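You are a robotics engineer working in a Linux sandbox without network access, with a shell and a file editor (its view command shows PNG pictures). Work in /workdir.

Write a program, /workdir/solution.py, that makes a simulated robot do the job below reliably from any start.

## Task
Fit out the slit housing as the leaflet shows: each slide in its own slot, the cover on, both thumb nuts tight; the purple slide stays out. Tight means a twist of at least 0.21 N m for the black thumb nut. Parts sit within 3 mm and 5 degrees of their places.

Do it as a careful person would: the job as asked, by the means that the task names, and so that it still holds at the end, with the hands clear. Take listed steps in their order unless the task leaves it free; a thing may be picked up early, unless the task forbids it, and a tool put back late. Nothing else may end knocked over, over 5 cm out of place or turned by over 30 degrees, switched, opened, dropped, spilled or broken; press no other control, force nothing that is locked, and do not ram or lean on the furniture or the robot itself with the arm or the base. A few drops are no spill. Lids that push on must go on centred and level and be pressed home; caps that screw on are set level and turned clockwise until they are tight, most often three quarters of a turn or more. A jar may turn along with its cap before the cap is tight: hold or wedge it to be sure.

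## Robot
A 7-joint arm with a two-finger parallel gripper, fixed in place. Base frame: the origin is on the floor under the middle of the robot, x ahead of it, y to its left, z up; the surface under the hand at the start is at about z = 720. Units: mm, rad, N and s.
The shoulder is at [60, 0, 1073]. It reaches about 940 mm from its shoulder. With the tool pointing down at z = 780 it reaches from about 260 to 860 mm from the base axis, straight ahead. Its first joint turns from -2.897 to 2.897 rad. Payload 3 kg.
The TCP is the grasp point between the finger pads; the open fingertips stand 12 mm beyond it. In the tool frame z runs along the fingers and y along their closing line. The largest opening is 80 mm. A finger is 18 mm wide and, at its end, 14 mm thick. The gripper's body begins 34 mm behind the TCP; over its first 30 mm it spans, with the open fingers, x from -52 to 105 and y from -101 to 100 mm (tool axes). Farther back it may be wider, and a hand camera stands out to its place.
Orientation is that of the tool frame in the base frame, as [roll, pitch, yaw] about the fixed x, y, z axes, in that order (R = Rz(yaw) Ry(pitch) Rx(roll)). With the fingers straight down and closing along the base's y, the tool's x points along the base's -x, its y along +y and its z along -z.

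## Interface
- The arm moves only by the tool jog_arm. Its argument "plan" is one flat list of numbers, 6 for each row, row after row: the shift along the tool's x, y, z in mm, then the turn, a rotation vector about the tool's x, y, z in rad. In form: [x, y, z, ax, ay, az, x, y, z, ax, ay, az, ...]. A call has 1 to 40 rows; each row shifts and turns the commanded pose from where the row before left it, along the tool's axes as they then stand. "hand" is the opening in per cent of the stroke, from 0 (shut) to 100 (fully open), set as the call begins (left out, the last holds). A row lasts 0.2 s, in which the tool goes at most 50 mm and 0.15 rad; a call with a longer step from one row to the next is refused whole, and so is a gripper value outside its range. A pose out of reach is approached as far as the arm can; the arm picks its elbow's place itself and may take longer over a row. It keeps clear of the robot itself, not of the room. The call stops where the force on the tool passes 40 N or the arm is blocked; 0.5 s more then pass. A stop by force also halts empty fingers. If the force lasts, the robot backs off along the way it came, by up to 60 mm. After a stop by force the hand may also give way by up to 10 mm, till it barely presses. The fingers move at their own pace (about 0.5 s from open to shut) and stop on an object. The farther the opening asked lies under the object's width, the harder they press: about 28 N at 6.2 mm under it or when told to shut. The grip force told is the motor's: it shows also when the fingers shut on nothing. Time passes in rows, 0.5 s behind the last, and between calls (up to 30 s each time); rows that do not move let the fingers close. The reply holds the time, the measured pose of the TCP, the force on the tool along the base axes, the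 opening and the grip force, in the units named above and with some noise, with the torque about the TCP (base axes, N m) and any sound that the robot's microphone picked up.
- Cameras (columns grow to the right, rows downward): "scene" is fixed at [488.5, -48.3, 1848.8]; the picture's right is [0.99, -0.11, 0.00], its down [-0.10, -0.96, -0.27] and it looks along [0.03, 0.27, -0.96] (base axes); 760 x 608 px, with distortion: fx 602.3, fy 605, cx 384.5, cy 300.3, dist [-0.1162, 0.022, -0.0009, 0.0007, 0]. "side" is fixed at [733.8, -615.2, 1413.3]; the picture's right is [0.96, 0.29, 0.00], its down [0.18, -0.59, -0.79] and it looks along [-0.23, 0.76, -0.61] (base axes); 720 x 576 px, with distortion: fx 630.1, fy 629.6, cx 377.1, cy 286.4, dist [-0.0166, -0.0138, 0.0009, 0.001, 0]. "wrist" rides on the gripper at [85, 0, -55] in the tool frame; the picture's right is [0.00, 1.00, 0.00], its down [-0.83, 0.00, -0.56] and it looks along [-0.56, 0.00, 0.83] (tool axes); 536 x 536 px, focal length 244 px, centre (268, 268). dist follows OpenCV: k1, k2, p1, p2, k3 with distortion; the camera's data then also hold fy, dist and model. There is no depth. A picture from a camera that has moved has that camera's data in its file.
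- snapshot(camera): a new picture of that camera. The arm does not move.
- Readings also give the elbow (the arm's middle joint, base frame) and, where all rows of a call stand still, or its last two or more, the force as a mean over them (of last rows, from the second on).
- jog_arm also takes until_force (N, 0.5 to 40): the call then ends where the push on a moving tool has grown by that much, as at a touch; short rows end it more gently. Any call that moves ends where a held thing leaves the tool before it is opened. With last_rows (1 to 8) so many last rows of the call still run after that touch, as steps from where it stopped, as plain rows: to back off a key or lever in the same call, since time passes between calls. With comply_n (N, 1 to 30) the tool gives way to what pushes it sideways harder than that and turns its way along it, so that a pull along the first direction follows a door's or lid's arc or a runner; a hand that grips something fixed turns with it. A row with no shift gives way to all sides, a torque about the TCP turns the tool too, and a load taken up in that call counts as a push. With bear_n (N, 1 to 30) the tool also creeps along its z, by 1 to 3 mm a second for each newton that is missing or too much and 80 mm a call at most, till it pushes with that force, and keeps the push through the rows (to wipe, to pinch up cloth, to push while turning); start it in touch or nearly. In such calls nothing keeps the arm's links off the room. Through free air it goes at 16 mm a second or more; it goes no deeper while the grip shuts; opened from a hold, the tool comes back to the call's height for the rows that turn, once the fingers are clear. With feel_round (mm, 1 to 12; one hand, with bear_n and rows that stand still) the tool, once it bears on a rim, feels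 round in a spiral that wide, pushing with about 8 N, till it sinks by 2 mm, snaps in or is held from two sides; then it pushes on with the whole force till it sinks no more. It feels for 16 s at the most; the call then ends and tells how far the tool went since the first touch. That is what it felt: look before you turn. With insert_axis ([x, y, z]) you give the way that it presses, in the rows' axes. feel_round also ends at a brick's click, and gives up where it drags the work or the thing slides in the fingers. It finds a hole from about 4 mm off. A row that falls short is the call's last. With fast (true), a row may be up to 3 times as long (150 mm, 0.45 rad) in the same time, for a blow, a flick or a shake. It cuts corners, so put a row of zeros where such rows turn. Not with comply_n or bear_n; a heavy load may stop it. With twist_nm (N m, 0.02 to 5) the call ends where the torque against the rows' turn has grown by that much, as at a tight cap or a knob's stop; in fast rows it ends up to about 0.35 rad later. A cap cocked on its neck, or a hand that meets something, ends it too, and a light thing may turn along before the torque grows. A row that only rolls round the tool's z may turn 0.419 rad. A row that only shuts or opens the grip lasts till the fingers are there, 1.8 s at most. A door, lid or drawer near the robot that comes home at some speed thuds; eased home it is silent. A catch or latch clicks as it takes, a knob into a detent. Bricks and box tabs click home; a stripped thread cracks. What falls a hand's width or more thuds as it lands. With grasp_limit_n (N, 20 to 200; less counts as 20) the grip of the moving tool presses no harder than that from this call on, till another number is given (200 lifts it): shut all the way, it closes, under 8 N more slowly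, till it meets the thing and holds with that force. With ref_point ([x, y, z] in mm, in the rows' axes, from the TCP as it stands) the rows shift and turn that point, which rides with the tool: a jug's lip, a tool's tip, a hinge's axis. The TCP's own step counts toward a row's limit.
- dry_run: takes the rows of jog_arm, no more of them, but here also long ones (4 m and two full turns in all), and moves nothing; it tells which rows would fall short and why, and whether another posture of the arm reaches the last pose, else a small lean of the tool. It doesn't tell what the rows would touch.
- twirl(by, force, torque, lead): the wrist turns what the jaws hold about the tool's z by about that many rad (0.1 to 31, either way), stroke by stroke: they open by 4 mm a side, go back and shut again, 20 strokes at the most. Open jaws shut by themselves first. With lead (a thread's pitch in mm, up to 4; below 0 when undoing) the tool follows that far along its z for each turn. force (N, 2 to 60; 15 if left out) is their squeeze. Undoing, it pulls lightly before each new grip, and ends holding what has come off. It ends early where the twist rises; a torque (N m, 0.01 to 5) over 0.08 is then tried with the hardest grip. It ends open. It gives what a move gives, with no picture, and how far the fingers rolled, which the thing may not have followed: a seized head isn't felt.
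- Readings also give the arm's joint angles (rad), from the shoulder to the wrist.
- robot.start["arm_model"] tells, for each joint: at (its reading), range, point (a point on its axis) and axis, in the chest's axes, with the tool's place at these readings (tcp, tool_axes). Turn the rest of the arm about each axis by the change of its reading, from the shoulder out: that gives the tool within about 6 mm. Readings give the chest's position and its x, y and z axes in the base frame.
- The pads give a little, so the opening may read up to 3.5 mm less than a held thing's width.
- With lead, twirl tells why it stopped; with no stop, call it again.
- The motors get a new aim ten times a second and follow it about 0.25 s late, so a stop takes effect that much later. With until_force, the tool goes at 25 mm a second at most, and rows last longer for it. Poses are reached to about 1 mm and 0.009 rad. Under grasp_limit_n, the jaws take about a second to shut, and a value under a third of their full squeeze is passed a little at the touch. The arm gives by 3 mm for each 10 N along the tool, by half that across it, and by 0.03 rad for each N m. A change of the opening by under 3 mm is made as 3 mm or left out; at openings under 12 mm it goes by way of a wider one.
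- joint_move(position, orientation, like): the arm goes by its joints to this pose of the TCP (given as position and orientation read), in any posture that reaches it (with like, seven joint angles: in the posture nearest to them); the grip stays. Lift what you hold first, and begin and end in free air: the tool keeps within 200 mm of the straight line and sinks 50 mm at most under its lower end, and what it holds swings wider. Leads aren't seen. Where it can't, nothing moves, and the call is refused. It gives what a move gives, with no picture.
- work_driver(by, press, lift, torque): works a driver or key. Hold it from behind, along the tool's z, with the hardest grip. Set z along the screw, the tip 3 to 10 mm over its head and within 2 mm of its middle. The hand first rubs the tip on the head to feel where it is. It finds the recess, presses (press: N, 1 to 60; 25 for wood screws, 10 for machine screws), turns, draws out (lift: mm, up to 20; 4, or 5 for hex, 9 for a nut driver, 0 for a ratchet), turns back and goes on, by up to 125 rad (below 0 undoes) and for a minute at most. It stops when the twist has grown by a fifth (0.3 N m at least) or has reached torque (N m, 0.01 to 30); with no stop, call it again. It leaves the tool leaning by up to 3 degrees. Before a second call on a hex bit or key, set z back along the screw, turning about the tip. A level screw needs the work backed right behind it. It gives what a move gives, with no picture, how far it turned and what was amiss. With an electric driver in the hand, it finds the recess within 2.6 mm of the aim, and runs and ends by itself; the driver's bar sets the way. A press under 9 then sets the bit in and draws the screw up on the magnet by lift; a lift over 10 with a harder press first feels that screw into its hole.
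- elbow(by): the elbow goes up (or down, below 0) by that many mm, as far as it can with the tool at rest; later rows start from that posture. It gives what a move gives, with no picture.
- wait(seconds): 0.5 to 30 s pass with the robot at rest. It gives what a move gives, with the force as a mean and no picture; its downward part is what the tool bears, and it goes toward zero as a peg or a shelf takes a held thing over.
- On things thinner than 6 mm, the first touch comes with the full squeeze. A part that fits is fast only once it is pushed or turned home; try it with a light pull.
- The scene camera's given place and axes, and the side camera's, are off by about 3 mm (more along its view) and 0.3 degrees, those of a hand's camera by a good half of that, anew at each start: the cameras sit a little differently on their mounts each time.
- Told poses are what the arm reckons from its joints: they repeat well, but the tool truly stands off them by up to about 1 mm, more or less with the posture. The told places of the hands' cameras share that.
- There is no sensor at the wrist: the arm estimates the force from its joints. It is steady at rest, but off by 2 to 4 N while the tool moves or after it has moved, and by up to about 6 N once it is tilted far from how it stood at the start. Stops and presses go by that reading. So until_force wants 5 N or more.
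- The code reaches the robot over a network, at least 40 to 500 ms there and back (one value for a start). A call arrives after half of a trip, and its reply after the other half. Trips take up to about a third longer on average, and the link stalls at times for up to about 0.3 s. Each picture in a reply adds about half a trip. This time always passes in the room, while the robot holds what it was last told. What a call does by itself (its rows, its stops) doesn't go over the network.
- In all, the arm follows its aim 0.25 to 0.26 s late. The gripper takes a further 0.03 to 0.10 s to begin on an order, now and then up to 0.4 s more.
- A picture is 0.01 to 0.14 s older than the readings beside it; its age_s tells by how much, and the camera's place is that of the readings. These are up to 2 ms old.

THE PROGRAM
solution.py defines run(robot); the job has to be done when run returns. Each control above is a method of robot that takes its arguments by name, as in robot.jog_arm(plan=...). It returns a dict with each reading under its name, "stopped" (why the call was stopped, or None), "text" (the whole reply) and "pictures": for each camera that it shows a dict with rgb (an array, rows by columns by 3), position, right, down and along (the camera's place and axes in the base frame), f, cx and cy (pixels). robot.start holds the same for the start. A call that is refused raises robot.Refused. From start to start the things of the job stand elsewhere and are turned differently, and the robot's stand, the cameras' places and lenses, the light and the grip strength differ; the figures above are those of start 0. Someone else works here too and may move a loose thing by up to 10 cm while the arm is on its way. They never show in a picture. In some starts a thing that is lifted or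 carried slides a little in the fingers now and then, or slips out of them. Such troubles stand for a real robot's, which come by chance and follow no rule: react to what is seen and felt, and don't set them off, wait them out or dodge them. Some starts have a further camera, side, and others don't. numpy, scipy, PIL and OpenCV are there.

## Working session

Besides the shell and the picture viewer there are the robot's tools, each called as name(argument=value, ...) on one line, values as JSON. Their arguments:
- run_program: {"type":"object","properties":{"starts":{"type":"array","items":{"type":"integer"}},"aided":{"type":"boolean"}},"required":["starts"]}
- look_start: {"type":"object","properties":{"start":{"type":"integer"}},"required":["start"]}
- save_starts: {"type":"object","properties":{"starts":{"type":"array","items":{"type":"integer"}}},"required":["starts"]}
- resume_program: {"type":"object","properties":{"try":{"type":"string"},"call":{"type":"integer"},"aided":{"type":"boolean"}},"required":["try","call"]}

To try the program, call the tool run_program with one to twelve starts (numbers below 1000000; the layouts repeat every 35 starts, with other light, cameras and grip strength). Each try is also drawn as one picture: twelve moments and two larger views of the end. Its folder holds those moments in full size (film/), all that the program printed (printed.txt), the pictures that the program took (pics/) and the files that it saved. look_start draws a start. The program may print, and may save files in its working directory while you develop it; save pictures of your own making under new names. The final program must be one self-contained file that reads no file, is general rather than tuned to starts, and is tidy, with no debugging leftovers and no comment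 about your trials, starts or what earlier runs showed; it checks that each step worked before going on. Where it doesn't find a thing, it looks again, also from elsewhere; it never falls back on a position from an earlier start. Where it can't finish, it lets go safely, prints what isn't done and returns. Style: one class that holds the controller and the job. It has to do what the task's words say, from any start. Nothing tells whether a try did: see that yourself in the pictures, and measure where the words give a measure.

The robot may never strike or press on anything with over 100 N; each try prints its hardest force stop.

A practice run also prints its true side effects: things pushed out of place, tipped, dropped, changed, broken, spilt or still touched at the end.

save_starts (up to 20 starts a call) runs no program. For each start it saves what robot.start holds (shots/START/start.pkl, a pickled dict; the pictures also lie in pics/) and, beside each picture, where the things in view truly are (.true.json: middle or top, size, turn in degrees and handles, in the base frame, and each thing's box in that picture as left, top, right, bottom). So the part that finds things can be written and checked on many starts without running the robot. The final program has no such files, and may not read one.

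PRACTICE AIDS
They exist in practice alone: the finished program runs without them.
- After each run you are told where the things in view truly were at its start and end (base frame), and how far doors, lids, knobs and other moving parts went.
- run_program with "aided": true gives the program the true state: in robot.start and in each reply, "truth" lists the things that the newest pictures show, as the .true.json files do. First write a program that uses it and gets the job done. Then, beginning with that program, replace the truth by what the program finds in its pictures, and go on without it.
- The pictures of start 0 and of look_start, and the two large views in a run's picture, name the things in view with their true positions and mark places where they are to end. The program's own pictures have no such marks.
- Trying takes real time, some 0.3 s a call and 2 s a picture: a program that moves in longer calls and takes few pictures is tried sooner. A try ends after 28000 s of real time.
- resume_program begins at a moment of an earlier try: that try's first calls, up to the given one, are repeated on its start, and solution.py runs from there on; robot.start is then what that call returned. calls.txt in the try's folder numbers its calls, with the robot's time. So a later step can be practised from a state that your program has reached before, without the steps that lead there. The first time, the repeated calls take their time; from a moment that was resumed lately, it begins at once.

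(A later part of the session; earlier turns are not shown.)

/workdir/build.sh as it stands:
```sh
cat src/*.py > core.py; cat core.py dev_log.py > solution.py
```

```bash
cd /workdir && cat src/20_arm.py && cat dev_log.py && cat mkresume.py && cat y_head.py
```

```text
class SlitHousingJob:
    """The robot's controller and the job."""

    def __init__(self, robot):
        self.robot = robot
        self.things = {}
        self.held = None  # the name of the part in the hand
        self.in_hand = self.as_taken = np.eye(4)  # its pose in the tool frame, as last seen and as last known to be
        self.held_width = 0.0
        self.pinch = np.zeros(3)  # the middle of the pads' touch on it
        self.release = 80.0  # the opening that frees it
        self.slant = 0.0  # at which it was taken
        self.views = []
        self.places = {}  # where each part belongs, in the housing's frame, in the leaflet's order
        self.postures = {}
        self.bench = None
        self.grey = None
        self.mount = np.eye(4)  # the true camera frame in the told one
        self.done = []
        self.last_seen = {}
        self.searches = Counter()
        self.failed_grips = []
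        self.barred = []  # postures that the robot has refused
        self.note(robot.start)
        self.aim = self.pose
        model = robot.start["arm_model"]
        axes, origin = np.array(robot.start["chest axes"]), np.array(robot.start["chest position"])
        self.rest = np.array(model["at"])
        self.low, self.high = np.array(model["range"]).T
        self.pivots = np.array(model["point"]) @ axes + origin
        self.axes = np.array(model["axis"]) @ axes
        self.axes /= norm(self.axes)[:, None]
        self.tool = shift(*(np.array(model["tcp"]) @ axes + origin)) @ turn(
            rotvec((np.array(model["tool_axes"]) @ axes).T))

    # ------------------------------------------------------------ kinematics

    def forward(self, joints):
        """Tool poses, joint pivots and joint axes for rows of joint angles."""
        count = len(joints)
        rot, origin = np.tile(np.eye(3), (count, 1, 1)), np.zeros((count, 3))
        pivots, axes = np.zeros((count, 7, 3)), np.zeros((count, 7, 3))
        for i, (pivot, axis) in enumerate(zip(self.pivots, self.axes)):
            pivots[:, i], axes[:, i] = rot @ pivot + origin, rot @ axis
            angle = (joints[:, i] - self.rest[i])[:, None, None]
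            cross = np.cross(np.eye(3), axis)
            rot = rot @ (np.eye(3) + np.sin(angle) * cross + (1 - np.cos(angle)) * cross @ cross)
            origin = pivots[:, i] - rot @ pivot
        poses = np.tile(np.eye(4), (count, 1, 1))
        poses[:, :3, :3], poses[:, :3, 3] = rot, origin
        return poses @ self.tool, pivots, axes

    def solve(self, goals, joints, rounds=45, ease=0.25, facing=True):
        """Joint angles for the goal poses, or for their places alone, from these seeds; also which were reached."""
        joints = np.array(joints, float)
        goals = np.broadcast_to(goals, (len(joints), 4, 4))
        middle, span = (self.high + self.low) / 2, (self.high - self.low) / 2
        for left in range(rounds, -1, -1):
            poses, pivots, axes = self.forward(joints)
            error = np.hstack([(goals[:, :3, 3] - poses[:, :3, 3]) / 300,
                               facing * rotvec(goals[:, :3, :3] @ poses[:, :3, :3].transpose(0, 2, 1))])
            if not left:
                return joints, norm(error) < 0.003
            columns = np.concatenate([np.cross(axes, poses[:, None, :3, 3] - pivots) / 300, facing * axes], 2)
            rows = columns.transpose(0, 2, 1)
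            drift = -ease * (left > 8) * ((joints - middle) / span) ** 5
            drift[:, 2] -= 0.2 * ease * (left > 8) * joints[:, 2]
            wanted = error[..., None] - rows @ drift[..., None]
            step = drift + (columns @ np.linalg.solve(rows @ columns + 1e-3 * np.eye(6), wanted))[..., 0]
            step /= np.maximum(1, abs(step).max(1, keepdims=True) / 0.4)
            joints = np.clip(joints + step, self.low + 0.04, self.high - 0.04)

    def in_reach(self, poses):
        """Whether the stretched arm would be long enough for these poses of the tool."""
        wrist, shoulder = place(invert(self.tool), self.pivots[5]), self.pivots[1] - poses[:, :3, 3]
        local = np.einsum("ni,nij->nj", shoulder, poses[:, :3, :3])
        span = norm(self.pivots[3] - self.pivots[1]) + norm(self.pivots[5] - self.pivots[3])
        return np.hypot(norm(local[:, :2]) - norm(wrist[:2]), local[:, 2] - wrist[2]) < span + 5

    def strain(self, joints):
        """How awkward a posture is: near its joints' ends, stretched, or with the elbow out."""
        room = np.minimum(joints - self.low, self.high - joints)
        return ((np.maximum(0, 0.45 - room) ** 2).sum(-1) * 12 + 0.3 * joints[..., 2] ** 2
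                + 0.08 * joints[..., 4] ** 2 + 6 * np.maximum(0, 0.9 - joints[..., 3]) ** 2)

    def posture(self, poses, leave_out=(), seed=None):
        """The best posture at the first pose from which the arm passes through the others."""
        offset = poses[0][:3, 3] - self.pivots[0]
        bearing = np.arctan2(offset[1], offset[0])
        seeds = [[bearing + swing, 0.4, -swing, 2.0, roll, 0.7, spin] for swing, roll, spin in
                 itertools.product((-0.6, 0, 0.6), (-1.2, 0, 1.2), (-2.6, -0.8, 1.0))]
        first, good = self.solve(poses[0], seeds if seed is None else [seed])
        first = joints = first[good]
        cost = np.zeros(len(first))
        for pose in poses:
            if not len(first):
                return None, np.inf
            after, good = self.solve(pose, joints, 14, 0.1)
            good &= (abs(after - joints).max(1) < 1.2) & (self.link_gaps(after, leave_out) > 5)
            first, joints, cost = first[good], after[good], np.maximum(cost, self.strain(after))[good]
        if not len(first):
            return None, np.inf
        best = np.argmin(cost + 0.02 * abs(first - self.joints).sum(1))
        return first[best], cost[best]

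    # ------------------------------------------------------------ clearance

    @staticmethod
    def fingers(opening):
        inner = opening / 2
        return [part for s in (-1, 1) for part in (
            box(-9, 9, s * inner, s * (inner + 14), -12, TIP),
            box(-10, 10, s * (inner + 2), s * (inner + 21), -22, -12),
            box(-11, 11, s * (inner + 4), s * (inner + 27), -36, -22))]

    def obstacles(self, leave_out=()):
        return np.concatenate([STAND] + [carry(thing.pose, thing.shape) for name, thing in self.things.items()
                                         if name not in leave_out and name != self.held])

    def load(self):
        """The boxes of the held part, in the tool frame."""
        if self.held is None:
            return []
        return list(carry(self.in_hand, self.things[self.held].shape))

    def gaps(self, poses, boxes, leave_out=()):
        """Least gap between the things and these boxes of the tool, at each pose."""
        return box_gaps(carry(np.array(poses), boxes), self.obstacles(leave_out))[:, 0]

    def link_gaps(self, joints, leave_out=()):
        """Least gap between the things and the arm's links, taken as balls; refused postures count as touching."""
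        poses, pivots, axes = self.forward(joints)
        shoulder, upper, elbow, wrist = pivots[:, 1], pivots[:, 2], pivots[:, 3], pivots[:, 5]
        centres, radii = zip(
            (poses[:, :3, 3] - 215 * poses[:, :3, 2], 58),
            *[(wrist + s * axes[:, 5], 62) for s in (-45, 0, 45)],
            *[(wrist + 80 * axes[:, 5] - s * axes[:, 4], 56) for s in (0, 50)],
            *[(elbow + s * (wrist - elbow), 95 + 6 * s) for s in (0, 0.25, 0.5, 0.75)],
            *[(shoulder + s * (upper - shoulder), 80) for s in (0.5, 0.75, 1)])
        gaps = (point_gaps(np.stack(centres, 1), self.obstacles(leave_out)).min(2) - radii).min(1, initial=100)
        for barred in self.barred:
            gaps = np.minimum(gaps, 150 * (abs(joints - barred).max(1) - 0.15))
        return gaps

    # ------------------------------------------------------------ motion

    def note(self, reply):
        self.reply = reply
        self.pose = shift(*reply["position"])
        self.pose[:3, :3] = Rotation.from_euler("xyz", reply["orientation"]).as_matrix()
        self.joints = np.array(reply["joint angles"])
        self.width = reply["width"]
        if reply["stopped"] or "out of reach" in reply["text"]:
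            self.aim = self.pose
        if self.held and self.width < self.held_width - 4:
            name = self.let_go()
            raise RuntimeError(f"the {name} slipped out of the fingers")

    def let_go(self):
        """Book the held part as lying where the hand has it, until a look tells better."""
        name, self.held = self.held, None
        self.things[name].pose = self.pose @ self.in_hand
        self.things[name].sure = self.things[name].seen_close = False
        return name

    def put_down(self):
        """Open the fingers round the held part; gives its name."""
        name = self.let_go()
        self.set_opening(self.release)
        return name

    def rows(self, goal, pace):
        distance, angle = apart(self.aim, goal)
        count = int(np.clip(np.ceil(max(distance / pace, angle / min(0.12, pace / 100))), 1, 40))
        stations = [blend(self.aim, goal, i / count) for i in range(count + 1)]
        moves = [invert(a) @ b for a, b in zip(stations, stations[1:])]
        return [float(v) for step in moves for v in (*step[:3, 3], *rotvec(step))]

    def line(self, goal, pace=20.0, **options):
        """Move the tool along a straight line; tells why it stopped, if it did."""
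        plan = self.rows(goal, pace)
        self.aim = goal
        self.note(self.robot.jog_arm(plan=plan, **options))
        return self.reply["stopped"]

    def feel(self, goal, pace=2.0, force=7.0):
        """Move gently toward the goal until something is met; tells how much of the way is left."""
        return apart(self.pose, goal)[0] if self.line(goal, pace, until_force=force) else 0.0

    def trim(self, goal, pace=5.0):
        """Move gently to the goal and take out what the arm falls short of it; tells whether the way was free."""
        aim = goal
        for _ in range(4):
            if self.feel(aim, pace, 9.0):
                return False
            distance, angle = apart(self.pose, goal)
            if distance < 0.35 and angle < 0.004:
                break
            aim = goal @ invert(self.pose) @ self.aim
        return True

    def rise(self):
        """Come straight up until the hand and its load are over what stands on the bench."""
        lowest = place(self.pose, corners(self.fingers(self.width) + self.load()))[:, 2].min() - self.bench[2, 3]
        over_housing = point_gaps(self.pose[:3, 3], carry(self.bench, [BODY]))[0] < 60
        height = min(LIFT, LIFT + 20 * over_housing - lowest)
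        if height > 8 and self.feel(raised(self.aim, height), 6.0, 18.0) > 15:
            if self.held:
                self.put_down()
            raise RuntimeError("the hand was caught on its way up")

    def set_opening(self, opening, **options):
        self.note(self.robot.jog_arm(plan=[0.0] * 18, hand=float(np.clip(opening / 0.8, 0, 100)), **options))

    def hop(self, pose, joints):
        try:
            reply = self.robot.joint_move(
                position=[float(v) for v in pose[:3, 3]], like=[float(v) for v in joints],
                orientation=[float(v) for v in Rotation.from_matrix(pose[:3, :3]).as_euler("xyz")])
        except self.robot.Refused:
            self.barred.append(joints)
            self.postures = {}
            raise
        self.aim = pose
        self.note(reply)
        return self.reply["stopped"]

    def detours(self, goal, joints):
        """Rows of postures that may lead to the goal: first the straight and low ones, at last some at random."""
        count = int(max(2, np.ceil(abs(joints - self.joints).max() / 0.55), np.ceil(apart(self.pose, goal)[0] / 170)))
        shares = np.linspace(0, 1, count + 1)[:, None]
        direct = self.joints + shares * (joints - self.joints)
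        sides = (0, 0), (0, -90), (0, 90), (-90, 0), (90, 0)
        ways = sorted(itertools.product((0, 25, 50, 90, 150, 240), (0, 60, 130), (0, -1, 1), sides),
                      key=lambda way: way[0] + way[1] * (4 if self.held else 1) + 20 * abs(way[2]) + 80 * any(way[3]))
        for up, back, lag, side in ways:  # with a lag, the tool moves mostly before it turns, or mostly after
            poses, progress = self.forward(direct)[0], np.clip((1 + abs(lag)) * shares - max(0, lag), 0, 1)
            swerve = up * Z - back * self.bench[:3, 1] + np.outer(np.linspace(*side, count + 1), self.bench[:3, 0])
            poses[:, :3, 3] = self.pose[:3, 3] + progress * (goal - self.pose)[:3, 3] + swerve
            stations = self.solve(poses, direct, 8, facing=False)[0]
            yield stations[1:-1]
            if up or any(side):
                yield stations
        random = np.random.default_rng(len(self.failed_grips))
        for size in np.linspace(0.1, 0.8, 80):
            swerve = size * (random.normal(0, 0.6, 7) - (0, 0.6, 0, 0.4, 0, 0, 0))
            yield np.clip(direct + (0.3 + 0.7 * np.sin(np.pi * shares)) * swerve, self.low + 0.05, self.high - 0.05)

    def route(self, goal, joints):
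        """Stations of a free way to the goal pose in the given posture."""
        solids = HAND + self.fingers(self.width) + self.load()
        fixed = np.concatenate([self.obstacles(), carry(self.bench, [CLUTTER]), [ROBOT]])
        for stations in self.detours(goal, joints):
            way = np.vstack([self.joints, stations, joints])
            if abs(np.diff(way, axis=0)).max() > 1.1:
                continue
            fine = np.vstack([np.linspace(a, b, 12) for a, b in zip(way, way[1:])])
            gaps = np.minimum(box_gaps(carry(self.forward(fine)[0], solids), fixed)[:, 0], self.link_gaps(fine))
            ends = np.minimum(gaps[0] - 2 + np.arange(len(gaps)), gaps[-1] - 2 + np.arange(len(gaps))[::-1])
            if (gaps > np.minimum(15, ends)).all():
                return list(zip([*self.forward(stations)[0], goal], way[1:]))
        return None

    def travel(self, goal, joints=None):
        """Go through free air to the goal pose."""
        if joints is None:
            joints = self.posture([goal])[0]
        stations = None if joints is None else self.route(goal, joints)
        if stations is None:
            raise RuntimeError("there is no free way for the arm")
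        for pose, station in stations:
            if self.hop(pose, station):
                raise RuntimeError("a move was stopped: " + self.reply["stopped"])


# ---- development logging ----
import pickle, time, copy, traceback, inspect
np.set_printoptions(precision=1, suppress=True, linewidth=200)
_f = open('dev.txt', 'w'); _S = []; _J = SlitHousingJob; _calls = [0]; _fits = []
def say(*a):
    print(f'[{_calls[0]}]', *a, file=_f, flush=True)
def short(n): return n[0] + n.split()[-1][:3] if ' ' in n else n[:4]
def inH(j, P):
    Q = invert(j.bench) @ P
    return f"({Q[0,3]:.1f},{Q[1,3]:.1f},{Q[2,3]:.1f})"
def delta(D):
    r = rotvec(D) / DEG
    return f"({D[0,3]:.1f},{D[1,3]:.1f},{D[2,3]:.1f}|{r[0]:.1f},{r[1]:.1f},{r[2]:.1f})"
class Counted:
    def __init__(s, r): s._r = r
    def __getattr__(s, k):
        v = getattr(s._r, k)
        if k in ('start', 'Refused'): return v
        def call(**kw):
            _calls[0] += 1
            try: r = v(**kw)
            except s._r.Refused as e: say('REFUSED', k, e); raise
            if k == 'twirl': say('  twirl', round(kw['by'], 1), r['fingers rolled'], r['strokes'], r['position'][2], r['width'], r['stopped'])
            elif r.get('stopped'): say('  stop', inspect.stack()[2].function, inspect.stack()[3].function, r['stopped'].replace('stopped in row', 'r').replace('the force on the tool changed by as much as was asked', 'touch').split(';')[0][:60], r['position'][2], r['wrist_torque'][2])
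            truthful(r)
            snd = [l for l in r.get('text', '').split('\n') if 'sound' in l or 'heard' in l or 'leant' in l]
            if snd: say('  SOUND', snd)
            return r
        return call
_job = []; _true = {}
def true_pose(j, r, name, guess):
    c = [t for t in r.get('truth') or [] if name.split()[-1] in t['name'] and 'rest' not in t['name']]
    if not c: return None
    t = min(c, key=lambda t: norm(guess[:3, 3] - t['centre']))
    P = [shift(*t['centre']) @ turn((t['yaw'] + a) * DEG * Z) @ turn(t['tilt'] * DEG * Y) @ turn(b * Z) @ shift(0, 0, -t['size'][2] / 2) for a in (0, 180) for b in (0, np.pi)]
    return min(P, key=lambda p: apart(p, guess)[1])
def truthful(r):
    j = _job[0] if _job else None
    if j and 'truth' in r: _true['r'] = r
def foot_error(j):
    P = true_pose(j, _true.get('r', {}), j.held, j.pose @ j.in_hand)
    return '' if P is None else 'ERR ' + delta(invert(P) @ j.pose @ j.in_hand)
def wrap(name, after):
    old = getattr(_J, name)
    def new(j, *a, **k):
        pre = SimpleNamespace(in_hand=j.in_hand, t=time.process_time(), nfit=len(_fits), things={n: t.pose for n, t in j.things.items()})
        r = old(j, *a, **k); after(j, pre, r, *a, **k); return r
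    setattr(_J, name, new)
def state(j):
    return copy.deepcopy({k: v for k, v in j.__dict__.items() if k not in ('robot', 'views', 'postures', 'reply')})
def on_snap(j, pre, v):
    _S.append(dict(call=_calls[0], tag='/'.join(f.function for f in inspect.stack()[2:8] if f.function != 'new'), state=state(j), truth=_true.get('r', {}).get('truth')))
    v.call = _calls[0]
    with open('states.pkl', 'ab') as f: pickle.dump(_S[-1], f)
def scores(pre): return f"{_fits[pre.nfit]:.2f}/{max(_fits[pre.nfit:]):.2f}" if len(_fits) > pre.nfit else '-'
wrap('snap', on_snap)
wrap('fit', lambda j, pre, r, *a, **k: _fits.append(r[1]))
wrap('find_part', lambda j, pre, r, n, *a: say(' find', short(n), f'{r[1]:.2f}', '' if r[0] is None else inH(j, r[0]) + f' t{np.degrees(np.arccos(r[0][2,2].clip(-1,1))):.0f}'))
wrap('find_level', lambda j, pre, r, n, *a: say(' find', n, f'{r[1]:.2f}', inH(j, r[0]), f'{yaw_of(invert(j.bench) @ r[0]) / DEG:.0f}'))
wrap('find_tilted', lambda j, pre, r, n, *a: say(' tilted', n, f'{r[1]:.2f}', inH(j, r[0])))
wrap('find_leaflet', lambda j, pre, r, *a: say(' leaflet', f'{r[1]:.2f}', inH(j, r[0]), f'{yaw_of(invert(j.bench) @ r[0]) / DEG:.0f}'))
wrap('find_housing', lambda j, pre, r, *a: say(' housing', f'{r[1]:.2f}', delta(j.mount)))
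wrap('printed_order', lambda j, pre, r, *a: say(' order', r))
wrap('confirm', lambda j, pre, r, n: say(' confirm', short(n), scores(pre), f'moved {r:.1f}', (j.things[n].pose - pre.things[n])[:3, 3]))
wrap('check_grip', lambda j, pre, r, v: say('  grip', scores(pre), delta(j.in_hand @ invert(pre.in_hand)), foot_error(j)))
wrap('housing_error', lambda j, pre, r, v: say('  housing', scores(pre), delta(invert(j.bench) @ r @ j.bench)))
wrap('caught', lambda j, pre, r, n, t: say('  caught', r, delta(invert(t) @ j.pose @ j.in_hand)))
wrap('height_over_seat', lambda j, pre, r, n, v: say(' SITS', short(n), f'{_fits[pre.nfit+1]:.2f}/{max(_fits[pre.nfit+1:]):.2f}', None if r is None else round(r, 1)))
wrap('tighten', lambda j, pre, r, *a: say('  tight', r))
wrap('lift', lambda j, pre, r: say('  lifted', j.reply['gripper_force'], j.width))
wrap('resists', lambda j, pre, r, *a: say('  resists', r, j.reply['wrist_torque'][2]))
wrap('shut_in', lambda j, pre, r: say('shut in', r, f'{time.process_time() - pre.t:.0f}s'))
wrap('blocker', lambda j, pre, r, *a: say(' BLOCKER', a[0], r))
wrap('layover', lambda j, pre, r, n, *a: say(' layover', short(n), r and inH(j, r[1][0]), f'{time.process_time() - pre.t:.0f}s'))
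wrap('lay_down', lambda j, pre, r, *a: say(' laid down', {short(n): (inH(j, t.pose), t.sure) for n, t in j.things.items() if n in pre.things and norm(t.pose - pre.things[n]).max() > 0}))
wrap('press', lambda j, pre, r, n: say(' PRESSED', n))
wrap('look_round', lambda j, pre, r, s: say(' looked round', inH(j, shift(*s))))
_pick, _insert, _persist = _J.pick, _J.insert, _J.persist
def pick(j, n, g):
    T = g.at @ g.tool
    say('PICK', short(n), inH(j, T), f'w{2*g.half[1]:.0f} o{g.opening:.0f} lean{lean_of(T)/DEG:.0f} cost{g.cost:.1f}', f'slant{g.slant/DEG:.0f}'); return _pick(j, n, g)
def insert(j, n, p):
    T = p.target @ invert(j.in_hand)
    say('INSERT', short(n), f'lean{lean_of(T)/DEG:.0f} cam{T[2,0]:+.1f} h{p.height:.0f} cost{p.cost:.1f}'); return _insert(j, n, p)
def persist(j, step, *a, **k):
    def logged(*a):
        with open('marks.pkl', 'ab') as f: pickle.dump(dict(call=_calls[0], step=step.__name__, args=a, state=state(j)), f)
        try: return step(*a)
        except (KeyError, IndexError) as e: say("SETBACK BUG", repr(e)); say(traceback.format_exc()); raise
        except (RuntimeError, LookupError, j.robot.Refused) as e: say('SETBACK', e); raise
        except Exception as e: say('SETBACK BUG', repr(e)); say(traceback.format_exc()); raise
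    return _persist(j, logged, *a, **k)
_J.pick, _J.insert, _J.persist = pick, insert, persist
def run(robot):
    j = _J(Counted(robot)); _job.append(j)
    try: j.work()
    except Exception: say(traceback.format_exc()); raise
    finally: say('END', len(j.done), f'cpu {time.process_time():.0f}s clock {j.reply["clock"]:.0f}s')
wrap('sinks', lambda j, pre, r: say('  sinks', r, j.reply.get('the tool went since the first touch'), j.reply['ft_force']))
wrap('shove', lambda j, pre, r, n, p: say('SHOVED', short(n), inH(j, p.at), p.way @ j.bench[:3, :2], f'{p.length:.0f} lean{lean_of(p.at)/DEG:.0f}'))
# mkresume.py RUN CALL [extra.py]: solution.py that goes on from the snapshot at this call
from off import *
import sys,base64,os
S=loadall(rundir(sys.argv[1])+'/states.pkl'); s=[s for s in S if s['call']<=int(sys.argv[2])][-1]; print('resume at',s['call'],s['tag'])
os.system('sh build.sh')
open('solution.py','a').write(f'''
def resumed(robot):
    import base64
    st = pickle.loads(base64.b64decode({base64.b64encode(pickle.dumps(s['state']))!r}))
    j = object.__new__(_J); j.__dict__.update(st); j.robot = Counted(robot); j.views = []; j.postures = {{}}; _job.append(j)
    j.note(j.robot.wait(seconds=0.5))
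    _J.bare = lambda j, p: (lambda q: (q[...,0]>-500)&(q[...,0]<540)&(q[...,1]>-135)&(q[...,1]<255))(place(invert(j.bench), p))
    return j
def run(robot):
    j = resumed(robot)
    for name in [n for n in j.places if n not in j.done]:
        if not j.persist(j.install, name, tries=8): break
        j.done.append(name)
    say('END', len(j.done))
'''+(open(sys.argv[3]).read() if len(sys.argv)>3 else ''))
import numpy as np
from scipy.spatial.transform import Rotation
def nut(r): return [(np.round(t['centre'],2).tolist(), t['tilt'], t['yaw']) for t in r.get('truth') or [] if 'nut' in t['name'] and t['centre'][2]>760]
def show(r): print(r['position'], r['ft_force'], r['width'], r['gripper_force'], nut(r), (r['stopped'] or '')[:70], r.get('the tool went since the first touch')); return r
def run(robot):
    R=Rotation.from_euler('xyz',robot.start['orientation']).as_matrix()
    def go(x,y,z,n=1,**k): return show(robot.jog_arm(plan=[*map(float,np.array([x,y,z])@R/n),0,0,0]*n,**k))
```

```bash
cd /workdir && cat src/40_plan.py && cat src/50_look.py
```

```text
    # ------------------------------------------------------------ planning

    def grips(self, name, pose, slants=((0, 0),)):
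        """The ways to turn the hand to a part that has this pose, the likeliest first.

        At a slant (a skew about the upright and a roll, in degrees) the jaws pinch its corners or square it up.
        """
        kind, found = self.things[name].kind, []
        part, pitches = MODELS[kind], np.arange(0, 360, 5 if len(slants) == 1 else 10) * DEG
        turns = np.array([turn(pitch * Y) @ turn(flip * Z) for pitch in pitches for flip in (0, np.pi)])
        for spin, (handle, axis, cost), (skew, roll) in itertools.product(part.spins, part.handles, np.array(slants) * DEG):
            order = [(axis + 2) % 3, axis, (axis + 1) % 3]
            face = shift(*handle[:3, 3])
            face[:3, :3] = handle[:3, order]
            square = pose @ turn(spin * DEG * Z)
            centre, along = shift(*(square @ face)[:3, 3]), np.cross((square @ face)[:3, 1], Z)
            if norm(along) < 0.5:
                continue
            at = centre @ turn(skew * Z) @ turn(roll * along / norm(along)) @ invert(centre) @ square
            tools = face @ turns
            for tool in tools[self.in_reach(at @ tools) & ((at @ tools)[:, 2, 2] < -np.cos(56 * DEG))]:
                lean = lean_of(at @ tool)
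                poor_sight = (max(0, 55 - abs(place(tool, CAMERA)[2])) / 40 if kind == "cover"
                              else 0.9 * end_on(invert(tool)))
                guess = cost + 0.25 * lean + 0.3 * lean ** 2 + poor_sight + 2 * abs(skew) + 3 * abs(roll)
                found.append(SimpleNamespace(lying=square, at=at, face=face, half=handle[3, order], tool=tool, cost=None,
                                             slant=abs(skew) + abs(roll), guess=guess + self.failures(at @ tool)))
        return sorted(found, key=lambda grip: grip.guess)

    def failures(self, tool):
        """A cost that grows with each time that the hand was at about this pose in vain."""
        return 0.4 * sum(np.less(apart(tool, other), (30, 0.4)).all() for other in self.failed_grips) ** 2

    def settle(self, name, grip, leave_out=()):
        """Find where the pads sit best on the handle, how wide to open, the arm's posture, and what the grip costs."""
        grip.cost = np.inf
        thing, tool = self.things[name], grip.at @ grip.tool
        closing = tool[:3, 1]
        along = np.cross(closing, Z) / norm(np.cross(closing, Z))
        offsets = np.array([a * along + b * np.cross(along, closing) for a in steps(12, 2) for b in np.arange(-8, 24, 0.75)])
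        pads = (PAD @ tool[:3, :3].T + offsets[:, None]) @ (grip.at @ grip.face)[:3, :3]
        touch = np.clip((grip.half - abs(pads)) / 2 + 0.5, 0, 1)[..., ::2].prod(-1)
        enough = 4 * touch.sum(1) > 30
        offsets, touch, area = offsets[enough], touch[enough], 4 * touch[enough].sum(1)
        solids = self.obstacles([name, *leave_out])
        own = carry(grip.at, thing.shape + ([UNDER_LID] if thing.kind == "cover" and grip.half[1] > 20 else []))
        body = box_gaps(carry([tool], HAND), np.concatenate([solids, own]), offsets)[0]
        if body.max() < 2:
            return
        options, shallow = [], (touch @ PAD[:, 2] / touch.sum(1)).clip(0) * (thing.kind in ("cover", "nut"))
        shut = box_gaps(carry([tool], self.fingers(2 * grip.half[1] + 3)), np.concatenate([solids, own]), offsets)[0]
        lying = carry(grip.lying, thing.shape)
        grazing = bool(grip.slant) * sum(box_gaps(carry([raised(tool, 4)], [pad]), lying, offsets)[0] > 0
                                         for pad in self.fingers(2 * grip.half[1] - 4)[::3])
        for play, extra in ((7, 0), (4.5, 0.15), (2.5, 0.5)):
            opening = 2 * (grip.half[1] + play + 9 * grip.slant)
            tips, itself = [box_gaps(carry([tool], self.fingers(opening)), boxes, offsets)[0] for boxes in (solids, lying)]
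            cost = (extra + 40 / area + 0.02 * shallow + 1.5 * grazing + 0.01 * abs(offsets @ along)
                    + 0.5 * np.exp(0.7 - tips) + 0.8 * np.exp((2 - body) / 3))
            cost[(np.min([tips, shut, itself], 0) < 0.7) | (body < 2) | (opening > 79)] = np.inf
            options.append((cost.min(), opening, cost.argmin()))
        cost, grip.opening, best = min(options)
        if cost == np.inf:
            return
        tool, grip.pinch = shift(*offsets[best]) @ tool, np.average(PAD, 0, touch[best])
        rises, loose = np.arange(3, LIFT, 4)[:, None] * Z, self.obstacles([name, "housing", "block", "leaflet", *leave_out])
        if (box_gaps(carry([tool], HAND + self.fingers(grip.opening)), solids, rises).min() < 0.7
                or box_gaps(carry([grip.lying], thing.shape), loose, rises[1:]).min() < -2.5):
            return
        grip.tool = invert(grip.at) @ tool
        grip.joints, strain = self.posture([raised(tool, LIFT), raised(tool, LIFT / 2), tool], [name])
        grip.cost = grip.guess + cost + strain

    def way_up(self):
        """Poses by which to lift the held part, drawing it in from the bench's edge as low as there is room."""
        x, y, _ = place(invert(self.bench), self.pose[:3, 3])
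        wanted = self.bench[:3, :2] @ (np.clip(x, -400, 420) - x, max(0.1, MODELS[self.things[self.held].kind].lane - y))
        ins, ups = np.arange(0, norm(wanted), 8)[:, None] * wanted / norm(wanted), np.arange(12, LIFT + 40, 10)
        solids, offsets = carry([self.pose], HAND + self.fingers(self.width) + self.load()), ins[:, None] + ups[:, None] * Z
        solids = np.concatenate([solids, carry([raised(self.pose, -SAG)], self.load())], 1)
        gaps = box_gaps(solids, self.obstacles(["bench"]), offsets.reshape(-1, 3)).reshape(len(ins), -1)
        way, last, level = [], self.aim, 0
        for offset, column in zip(ins[1:], gaps[1:]):
            pose, height = shift(*offset) @ self.aim, max(level, ups[column < 7].max(initial=2) + 10)
            ends = [raised(pose, height), raised(pose, max(height, LIFT))]
            if height > ups[-1] or self.posture(ends, seed=self.joints)[0] is None:
                break
            if height > level:
                way += [raised(last, level)] * bool(level) + [raised(last, height)]
            last, level = pose, height
        return way + [raised(last, level)] * bool(level) + [raised(last, LIFT)] * bool(level < LIFT)

    def placing(self, name, in_hand, opening, target, seat, lenient=False):
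        """How the hand can leave a part at the target: the height at which it lets go, the posture and the cost."""
        part, tool = MODELS[self.things[name].kind], target @ invert(in_hand)
        if lean_of(tool) > ((part.lean if seat else 56) + 10 * lenient) * DEG:
            return None
        if not seat and self.gaps([target], part.shape, [name, "bench"])[0] < 6:
            return None
        heights, solids = np.arange(0, LIFT, 1.0), self.obstacles([name])
        body, tips = [box_gaps(carry([tool], boxes), solids, heights[:, None] * Z)[0]
                      for boxes in (HAND, self.fingers(opening))]
        for margin in (5, 2.5, 0):
            height = heights[(body < margin) | (tips < 0.5 + seat)].max(initial=-1) + 1
            if height <= (part.fall if seat else 2) + 4 * lenient:
                break
        else:
            return None
        key = tuple(np.round(raised(tool, height)[:3] * (30, 30, 30, 0.3)).flat)
        if key not in self.postures:
            self.postures[key] = self.posture([raised(tool, LIFT), raised(tool, LIFT / 2), raised(tool, height)], [name])
        joints, strain = self.postures[key]
        if joints is None:
            return None
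        return SimpleNamespace(target=target, height=height, joints=joints,
                               cost=strain + 0.015 * height + 0.2 * lean_of(tool) + 0.2 * (5 - margin))

    def best_placing(self, name, in_hand, opening, targets, seat, lenient=False):
        found = [self.placing(name, in_hand, opening, target, seat, lenient) for target in targets]
        return min(filter(None, found), key=lambda placing: placing.cost, default=None)

    def plan(self, name, grips, targets=None, seat=True, leave_out=(), enough=6, most=np.inf):
        """The best of the grips with which the part can be taken and, if there are targets, be left at one."""
        limit = (MODELS[self.things[name].kind].lean if seat else 56) * DEG
        best, count = None, 0
        for grip in grips:
            if count >= enough or grip.guess + 0.4 > most:
                break
            if targets is not None and min(lean_of(target @ grip.tool) for target in targets) > limit:
                continue
            if grip.cost is None:
                self.settle(name, grip, leave_out)
            cost = grip.cost
            if cost < np.inf and targets is not None:
                placing = self.best_placing(name, invert(grip.tool), grip.opening, targets, seat)
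                cost += placing.cost if placing else np.inf
            count += cost < np.inf
            if cost < most:
                best, most = grip, cost
        return best, most if best else np.inf

    def pushing(self, name, way, length):
        """The best set of the shut fingers behind a part, to push it this far in this direction."""
        thing, fingers, solids = self.things[name], self.fingers(0), self.obstacles([name])
        own, outline = carry(thing.pose, thing.shape), place(thing.pose, corners(thing.shape))
        runs, best = np.arange(-np.ptp(outline @ way) / 2 - 44, length + 20, 4)[:, None] * way, None
        leans = [0 * Z] + [angle * DEG * axis for angle in (12, 22, 34, 46) for axis in ring(16)]
        for lean, yaw in itertools.product(leans, range(0, 360, 15)):
            tool = flat(*outline.mean(0), 0) @ turn(lean) @ turn((yaw_of(self.bench) + yaw * DEG) * Z) @ DOWN @ shift(0, 0, -TIP)
            tool = raised(tool, self.bench[2, 3] - place(tool, corners(fingers))[:, 2].min())
            if not self.in_reach(tool[None])[0] or box_gaps(carry([tool], HAND), solids, [-20 * way]).min() < -20:
                continue
            for side, height in itertools.product((0, 9, -9, 18, -18), (1.2, 5, 12)):
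                guess, offsets = norm(lean) + (height + abs(side)) / 30, runs + side * np.cross(way, Z) + height * Z
                if best and best.cost < guess + 0.4:
                    continue
                tips, body = [box_gaps(carry([tool], boxes), own, offsets)[0] for boxes in (fingers, HAND)]
                first, touch = (tips < 4).argmax() - 1, (tips < 0).argmax()
                path, start = offsets[first:touch + int(length / 4)], shift(*offsets[first]) @ tool
                if first < 0 or tips.min() > -2 or body[touch] < 2:
                    continue
                path = np.vstack([path[0] + np.arange(4, LIFT, 8)[:, None] * Z, path[-1] + 30 * Z, path])
                tips, body = [box_gaps(carry([tool], boxes), solids, path).min() for boxes in (fingers, HAND)]
                if tips > 1 and body > 4:
                    joints, strain = self.posture([raised(start, LIFT), start, shift(*path[-1]) @ tool], [name])
                    cost = guess + strain + 2 / body + self.failures(start)
                    if cost < (best.cost if best else np.inf):
                        best = SimpleNamespace(at=start, tool=np.eye(4), opening=0, joints=joints, cost=cost, way=way,
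                                               length=(path[-1] - offsets[first]) @ way)
        return best

    def push_for(self, name, most):
        """A push that brings a part to where it is easier to take, if both together cost no more than this."""
        thing, found = self.things[name], []
        solids, own = self.obstacles([name, "bench"]), carry([thing.pose], thing.shape)
        x, y, _ = place(invert(self.bench), self.middle(name))
        for direction in ring(12):
            way = self.bench[:3, :3] @ direction
            for length in (40, 80, 140, 200):
                gaps = box_gaps(own, solids, np.arange(0, length + 8, 4)[:, None] * way)[0]
                if (gaps.min() < min(2, gaps[0] - 1.5) or y + length * direction[1] < min(y - 1, -40)
                        or abs(x + length * direction[0]) > max(abs(x) + 1, 420)):
                    break
                grips = self.grips(name, shift(*length * way) @ thing.pose)
                found.append((length / 200 + self.plan(name, grips, enough=2, most=min(most, 3))[1], way, length))
                if found[-1][0] < 1.3:
                    break
        best = None
        for onward, way, length in sorted(found, key=lambda item: item[0])[:8]:
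            push = onward + 0.3 < most and self.pushing(name, way, length)
            if push and onward + push.cost < most:
                best, most = push, onward + push.cost
        return best

    def seats(self, name):
        """The poses in which a part is in its place."""
        count = 8 if self.things[name].kind == "nut" else 2
        return [self.things["housing"].pose @ flat(*self.places[name], 2 * np.pi * i / count) for i in range(count)]

    def bare(self, points):
        """Whether the survey saw plain bench at these points."""
        seen = np.zeros(points.shape[:-1], bool)
        for view in self.views:
            pixels = self.project(view, points)
            colour = self.sample(view.rgb, pixels)
            seen |= (self.inside(view, pixels) & (abs(colour - 1).max(-1) < 0.17) & (np.ptp(colour, axis=-1) < 0.08)
                     & ~hidden(self.eye(view)[:3, 3], points.reshape(-1, 3), view.hand).reshape(seen.shape))
        return seen

    def exposure(self, points):
        """A cost of places from which a dropped part could go over the bench's edge."""
        x, y, _ = place(invert(self.bench), points).T
        return 8 * sum(np.exp(-room / 50) for room in (x - BENCH_AREA[0], BENCH_AREA[1] - x, y - BENCH_AREA[2]))

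    def free_spots(self, name):
        """Open places on the bench within easy reach, the best first."""
        points = self.grid(BENCH_AREA, 15, [0]).reshape(-1, 3)
        room = point_gaps(points + 8 * Z, self.obstacles([name, "bench"])).min(1)
        inner, outer = [points[:, None] + radius * np.array(ring(8)) for radius in (36, 80)]
        known = point_gaps(outer, self.obstacles(["bench"])).min(-1) < 15
        reach = norm(points[:, :2] - self.pivots[0, :2])
        brink = (1 + MODELS[self.things[name].kind].outline) * self.exposure(points)
        cost = (brink + abs(reach - 540) / 150 + 60 / np.clip(room, 1, 120) + norm(points - self.things[name].pose[:3, 3]) / 600
                + 0.7 * (~self.bare(outer) & ~known).sum(1) + 100 * ((room < 48) | ~self.bare(inner).all(1)))
        spots = []
        while len(spots) < 10 and cost.min() < 100:
            spots.append(points[cost.argmin()])
            cost[norm(points - spots[-1]) < 55] = np.inf
        return spots

    def layovers(self, name):
        """Sets of like poses in which a part could be laid down to be taken anew."""
        part = MODELS[self.things[name].kind]
        spots = self.free_spots(name)
        for rest, spot in itertools.product(part.rests[:2], spots):
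            spins = np.arange(0, 360, 30 if part.outline else 180) * DEG
            for yaw in [0] if part.outline and rest[2, 2] > 0.9 else np.arange(0, 180 if rest[2, 2] > 0.9 else 360, 30):
                pose = flat(*spot, yaw_of(self.bench) + yaw * DEG) @ shift(*-place(rest, 25 * Z)[:2]) @ rest
                yield [pose @ turn(spin * Z) for spin in spins]

    def layover(self, name, can_reach):
        """The best layover that `can_reach` prices, and from which the part can go on to its seat."""
        found, spare = [], None
        choices = ((*can_reach(targets), targets) for targets in self.layovers(name))
        for choice, cost, targets in itertools.islice((item for item in choices if item[0] is not None), 40):
            if spare is None and abs(targets[0][2, 2] - self.things[name].pose[2, 2]) > 0.5:
                spare = choice, targets
            grip, onward = self.plan(name, self.grips(name, targets[0]), self.seats(name), enough=2)
            if grip is not None:
                onward += self.exposure(place(targets[0], 30 * Z))
                found.append((cost + onward, choice, targets))
                if onward < 2.2 or len(found) == 8:
                    break
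        return min(found, key=lambda item: item[0])[1:] if found else spare

    # ------------------------------------------------------------ looking round

    def look_from(self, stations, tilt=CAMERA_TILT):
        """Pictures from these places of the camera over the bench, or from as near to them as the arm gets."""
        views = []
        for x, y, height, half_turns in stations:
            pose = self.bench @ flat(x, y, height, half_turns * np.pi) @ turn(tilt * Y) @ DOWN @ shift(*-CAMERA)
            inward = (self.pivots[0] - pose[:3, 3]) * (1, 1, 0)
            for back in range(0, 250, 35):
                goal = shift(*back * inward / norm(inward)) @ pose
                if self.gaps([goal], HAND + self.fingers(80))[0] < 12:
                    continue
                joints = self.posture([goal])[0]
                if joints is not None and self.route(goal, joints):
                    self.travel(goal, joints)
                    if self.width < 75:
                        self.set_opening(80)
                    views.append(self.snap())
                    break
        return views

    def sight_housing(self):
        """Tell from the scene camera roughly where the housing is; the arm is swung aside if it hides it."""
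        for swing in (0, 0.6, -1.2):
            if swing:
                self.hop(raised(turn(swing * Z) @ self.pose, 40), self.joints + swing * np.eye(7)[0])
            pose, score = self.spot_housing(self.view_of(self.robot.snapshot(camera="scene")["pictures"]["scene"], False))
            if score > 0.45:
                return pose
        raise RuntimeError("the housing was not found")

    def survey(self):
        """Find the housing and the things round it."""
        self.things, self.bench, self.views = {}, None, []
        self.bench = self.sight_housing()
        for stations in (SURVEY, SECOND_SURVEY):
            self.things = {}
            self.put("unknown", "unknown", self.bench)
            self.views += self.look_from(stations)
            pose, score = self.find_housing(self.views)
            if score < 0.3:
                continue
            self.bench = pose
            self.put("bench", "bench", pose)
            self.put("housing", "housing", pose @ turn(np.pi * Z * (self.tube_end(self.views) > 0)))
            (leaflet, printed), (block, wooden) = self.find_leaflet(self.views), self.find_level("block", 0, self.views)
            if min(printed, wooden) > 0.22:
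                break
        else:
            raise RuntimeError("the housing, its leaflet and the slide block were not all found")
        self.put("leaflet", "leaflet", leaflet)
        self.put("block", "block", block)
        del self.things["unknown"]
        for view in self.views:
            self.balance(view)
        self.update(self.views)
        if not all(self.known(name) for name in ("cover", *PARTS)):
            self.views += self.look_from(SECOND_SURVEY)
            self.update(self.views)

    def tube_end(self, views):
        """Whether the brass tube is at the housing's -x or +x end."""
        def brass(side):
            points = place(self.bench, [(side * x, y, 44) for x in (149, 152, 155) for y in (-6, 0, 6)])
            near = self.showing(views, points[4] + 8 * Z, ["housing"])
            return sum(likeness(self.sample(view.rgb, self.project(view, points)), "brass").sum() for view in near)
        return max((-1, 1), key=brass)

    def read_leaflet(self):
        """Take the parts' places from the leaflet's picture from above, and their order from its steps."""
        for x, y, z in ((120, -117, 135), (140, -135, 150), (100, -150, 175)):
            self.travel(self.things["leaflet"].pose @ flat(x, y, z, np.pi / 2) @ turn(-0.2 * Y) @ DOWN)
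            order = self.printed_order(self.snap())
            if order:
                break
        else:
            raise RuntimeError("the leaflet could not be read")
        groups = (CASSETTES, POCKETS, 16), (order, SLOTS, 16), (["cover"], [0], TOP), (NUTS, STUDS, TOP + 6)
        self.places = {name: (x, 0, height) for names, xs, height in groups for name, x in zip(names, xs)}

    def printed_order(self, view):
        """The slides' colours from the tube's end on, as printed between the two nuts; None if they are not plain."""
        board = self.fit("leaflet", self.things["leaflet"].pose, [view], ON_TOP, ["leaflet"])[0] @ BOARD

        def ink(spots, radius):
            dots = spots[..., None, :] + radius * np.array([0 * X, *ring(8)])
            return self.sample(view.image, self.project(view, place(board, dots))).mean(-2)

        window = spread(steps(6, 0.5), steps(6, 0.5))[:, :3, 3]
        left, right = [spots[ink(spots, 3.5).sum(1).argmin()] for spots in (PLAN_VIEW + window + x * X for x in (-52, 52))]
        middle, scale = (left + right) / 2, (right - left) / (STUDS[1] - STUDS[0])
        grey = ink(middle + np.outer((-102, 102), scale), 2).mean(0)
        ends = ink(middle + np.outer((-152, 152), scale), 1) / grey
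        tabs = ink(middle + np.outer(SLOTS, scale), 1) / grey
        shares = tabs / tabs.sum(1, keepdims=True)
        order = [min(SLIDES, key=lambda name: norm(share - COLOURS[name][:3])) for share in shares]
        warmth = ends[:, 0] - ends[:, 2]
        if set(order) != set(SLIDES) or np.ptp(warmth) < 0.12:
            return None
        return order if warmth[0] > warmth[1] else order[::-1]

    def find_cover(self, views):
        """The cover lies on its rest, unless it was moved or dropped."""
        def merit(fit):
            return fit[1] * self.possible("cover", fit[0][None])[0]

        fits = []
        for foot in (REST_TOP, 0, 30, TOP, STUD_TOP):
            fits.append(self.find_level("cover", foot, views))
            if merit(fits[-1]) > 0.5:
                break
        tilted = [self.find_tilted("cover", pose, views) for pose, _ in fits]
        best = max(fits + [(pose, score - 0.1) for pose, score in tilted], key=merit)
        return best[0], merit(best) * (merit(best) > 0.42)

    def middle(self, name):
        thing = self.things[name]
        return place(thing.pose, MODELS[thing.kind].coloured)

    def still_there(self, name, views):
        """Whether the views, so far as they show its place, agree with a part's known pose."""
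        thing = self.things[name]
        near = self.showing(views, self.middle(name) + 4 * Z, [name], 5)
        if len(near) < 2:
            return True
        pose, score = self.fit(thing.kind, thing.pose, near, ON_TOP, [name])
        return score > 0.4 and apart(pose, thing.pose)[0] < 3 and self.colour_share(name, pose, near) > 0.3

    def follow(self, name, views):
        """Keep track of a thing that only stands on the bench, and so may have been nudged."""
        thing = self.things[name]
        near = [view for view in views if len(self.seen_edges(view, name, thing.pose, self.obstacles([name]))) > 35][:4]
        if len(near) > 1 and (score := self.fit(name, thing.pose, near, AS_TAKEN, [name])[1]) < 0.45:
            poses = thing.pose @ spread(steps(24, 3), steps(45, 2.5), yaws=steps(18, 1.2) * DEG)
            pose, better = self.hunt(name, poses, near, ON_TOP, [name])
            if better > max(0.4, score + 0.1):
                thing.pose = pose

    def update(self, views, area=BENCH_AREA):
        """Check the loose parts against new views, and find those that are not where they were."""
        for name in ("leaflet", "block", "rest"):
            if name in self.things:
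                self.follow(name, views)
        loose = [name for name in ("cover", *PARTS) if name not in self.done]
        for name in loose:
            if name in self.things and not (self.things[name].sure and self.still_there(name, views)):
                self.last_seen[name] = self.middle(name)
                del self.things[name]
        for name in [name for name in loose if name not in self.things]:
            pose, score = self.find_cover(views) if name == "cover" else self.find_part(name, views, area)
            if score > (0.48 if name in NUTS else 0.33):
                self.put(name, PARTS[name][0] if name in PARTS else name, pose)
                self.things[name].seen_close = area != BENCH_AREA
                self.things[name].sure = score > 0.46 or area != BENCH_AREA
                if name == "cover" and "rest" not in self.things and abs(pose[2, 3] - self.bench[2, 3] - REST_TOP) < 2:
                    self.put("rest", "rest", raised(pose, -REST_TOP))

    def known(self, name):
        return name in self.things and self.things[name].sure

    def look_round(self, spot):
        """Look at a place from three sides, and bring the parts there up to date."""
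        x, y, _ = place(invert(self.bench), spot)
        views = self.look_from([(x + 45, y, 235, 1), (x, y - 70, 235, 0.5), (x - 45, y, 235, 0)])
        self.update(views, (x - 140, x + 140, y - 140, y + 140))

    def seek(self, name):
        """Make sure of where a part is: look where it was last, then over the whole bench; each third time, begin there."""
        if self.known(name):
            return
        views = []
        self.searches[name] += 1
        for stations in ((), SURVEY, SECOND_SURVEY)[self.searches[name] % 3 == 0:]:
            if stations:
                views += self.look_from(stations)
                self.update(views)
            if name in self.things and not self.known(name):
                self.look_round(self.middle(name))
            elif not stations and name not in self.things and name in self.last_seen:
                self.look_round(self.last_seen[name])
            if self.known(name):
                return
        raise LookupError(f"the {name} was not found")
```

```bash
cd /workdir && grep -n "" runs/057_start76/dev.txt | sed -n '/fnut/,$p' | awk -F: '$1>90' | cut -d: -f2- | sed -n '/PICK fnut/,$p' | cut -c1-200 | head -90; cat runs/057_start76/printed.txt; ls runs/057_start76; cat g5.py
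```

```text
[347] PICK fnut (-17.2,-64.3,19.3) w27 o41 lean0 cost0.5 slant0
[354]  confirm fnut 0.71/0.71 moved 1.3 [0.8 1.  0. ]
[362]   stop feel lift r 7: the held thing left the tool 772.7 0.01
[362] SETBACK the first nut slipped out of the fingers
[376]  find fnut 0.77 (-18.6,-103.4,13.5) t90
[376]  looked round (-17.7,-59.0,47.8)
[376] PICK fnut (-2.2,-113.6,25.3) w27 o41 lean47 cost1.3 slant0
[380]  confirm fnut 0.68/0.68 moved 0.9 [-0.5 -0.7 -0. ]
[391] SETBACK the first nut slipped out of the fingers
[392]   stop feel rise r 1: the held thing left the tool 769.2 -0.08
[406]  find fnut 0.79 (-15.8,-67.8,13.5) t90
[406]  looked round (-4.1,-69.5,35.3)
[406]  layover fnut (-275.0,165.0,13.5) 4s
[406] PICK fnut (1.4,-76.5,26.8) w27 o41 lean15 cost1.2 slant0
[413]  confirm fnut 0.75/0.75 moved 0.2 [-0.2 -0.1 -0. ]
[421]   stop feel lift r 3: the held thing left the tool 759.9 0.07
[421] SETBACK the first nut slipped out of the fingers
[457]  find fnut 0.81 (-16.0,-66.8,13.5) t90
[457]  layover fnut (-275.0,165.0,13.5) 4s
[457] PICK fnut (1.3,-75.5,26.1) w27 o41 lean16 cost1.1 slant0
[463]  confirm fnut 0.72/0.72 moved 0.6 [-0.5  0.3 -0. ]
[481]   stop feel lift r 1: the held thing left the tool 829.9 0.02
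[481] SETBACK the first nut slipped out of the fingers
[482]   SOUND ['heard: thud, thud']
[495]  find fnut 0.12 (-5.4,-2.9,66.9) t51
[495]  looked round (-1.3,-31.6,96.3)
[526]  find fnut 0.30 (159.6,-2.9,30.2) t4
[560]  find fnut 0.27 (447.0,8.4,52.6) t151
[560] SETBACK the first nut was not found
[570]  find fnut 0.12 (-5.6,-3.3,65.5) t51
[570]  looked round (-1.3,-31.6,96.3)
[601]  find fnut 0.21 (162.0,3.0,35.6) t9
[635]  find fnut 0.35 (455.9,18.9,55.9) t162
[635] SETBACK the first nut was not found
[669]  find fnut 0.26 (158.9,-2.9,30.3) t4
[703]  find fnut 0.32 (456.8,18.9,55.0) t163
[703] SETBACK the first nut was not found
[707] END 8 cpu 97s clock 1173s
Setback: the first nut slipped out of the fingers.
Setback: the first nut slipped out of the fingers.
Setback: the hand was caught on its way up.
Setback: the first nut slipped out of the fingers.
Setback: the first nut slipped out of the fingers.
Setback: the first nut was not found.
Setback: the first nut was not found.
Setback: the first nut was not found.
Not done: first nut, second nut.
calls.txt
dev.txt
film
film.png
marks.pkl
pics
printed.txt
solution.py
states.pkl
# g5.py run:call ... : held part, housing and studs drawn
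from off import *
import sys
ims=[]
for a in sys.argv[1:]:
    r,c=a.split(':'); j,v=restore(r,int(c)); items=[('housing',j.things['housing'].pose)]+([(j.things[j.held].kind,v.tool@j.in_hand)] if j.held else [])
    ctr=place(v.tool,[0,0,45]); R=105; im=overlay(j,v,items,ctr,R,2); u=j.project(v,np.array([ctr]))[0].astype(int)-R
    for x in STUDS:
      for p in j.project(v,place(j.things['housing'].pose,[x*X+4*o+z*Z for o in ring(8) for z in (56,70)])): cv2.circle(im,(int((p[0]-u[0]+.5)*2),int((p[1]-u[1]+.5)*2)),0,(0,255,0),-1)
    cv2.putText(im,f'{r[4:]} {v.call}',(3,14),0,.5,(0,255,255)); ims.append(im)
mont(ims,'v/a.png',3 if len(ims)>3 else len(ims))
```

```bash
cd /workdir && sed -n '345,366p;460,484p' runs/057_start76/calls.txt | cut -c1-220
```

```text
345 625.0 s joint_move
346 626.3 s joint_move
347 626.6 s snapshot
348 632.4 s jog_arm
349 634.2 s joint_move
350 636.0 s joint_move
351 637.7 s joint_move
352 639.5 s joint_move
353 641.3 s joint_move
354 641.6 s snapshot
355 642.9 s jog_arm
356 646.1 s jog_arm
357 647.1 s jog_arm
358 648.2 s jog_arm
359 649.2 s jog_arm
360 651.6 s jog_arm
361 653.6 s jog_arm
362 656.4 s jog_arm
363 659.3 s jog_arm
364 661.1 s joint_move
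365 662.7 s joint_move
366 664.3 s joint_move
460 821.1 s joint_move
461 822.8 s joint_move
462 824.5 s joint_move
463 824.9 s snapshot
464 826.2 s jog_arm
465 829.4 s jog_arm
466 830.5 s jog_arm
467 831.5 s jog_arm
468 832.6 s jog_arm
469 835.0 s jog_arm
470 836.8 s jog_arm
471 839.0 s jog_arm
472 840.2 s jog_arm
473 841.8 s jog_arm
474 843.1 s jog_arm
475 844.7 s jog_arm
476 846.0 s jog_arm
477 847.3 s jog_arm
478 848.6 s jog_arm
479 849.9 s jog_arm
480 851.1 s jog_arm
481 851.8 s jog_arm
482 853.1 s joint_move
483 854.9 s joint_move
484 856.6 s joint_move
```

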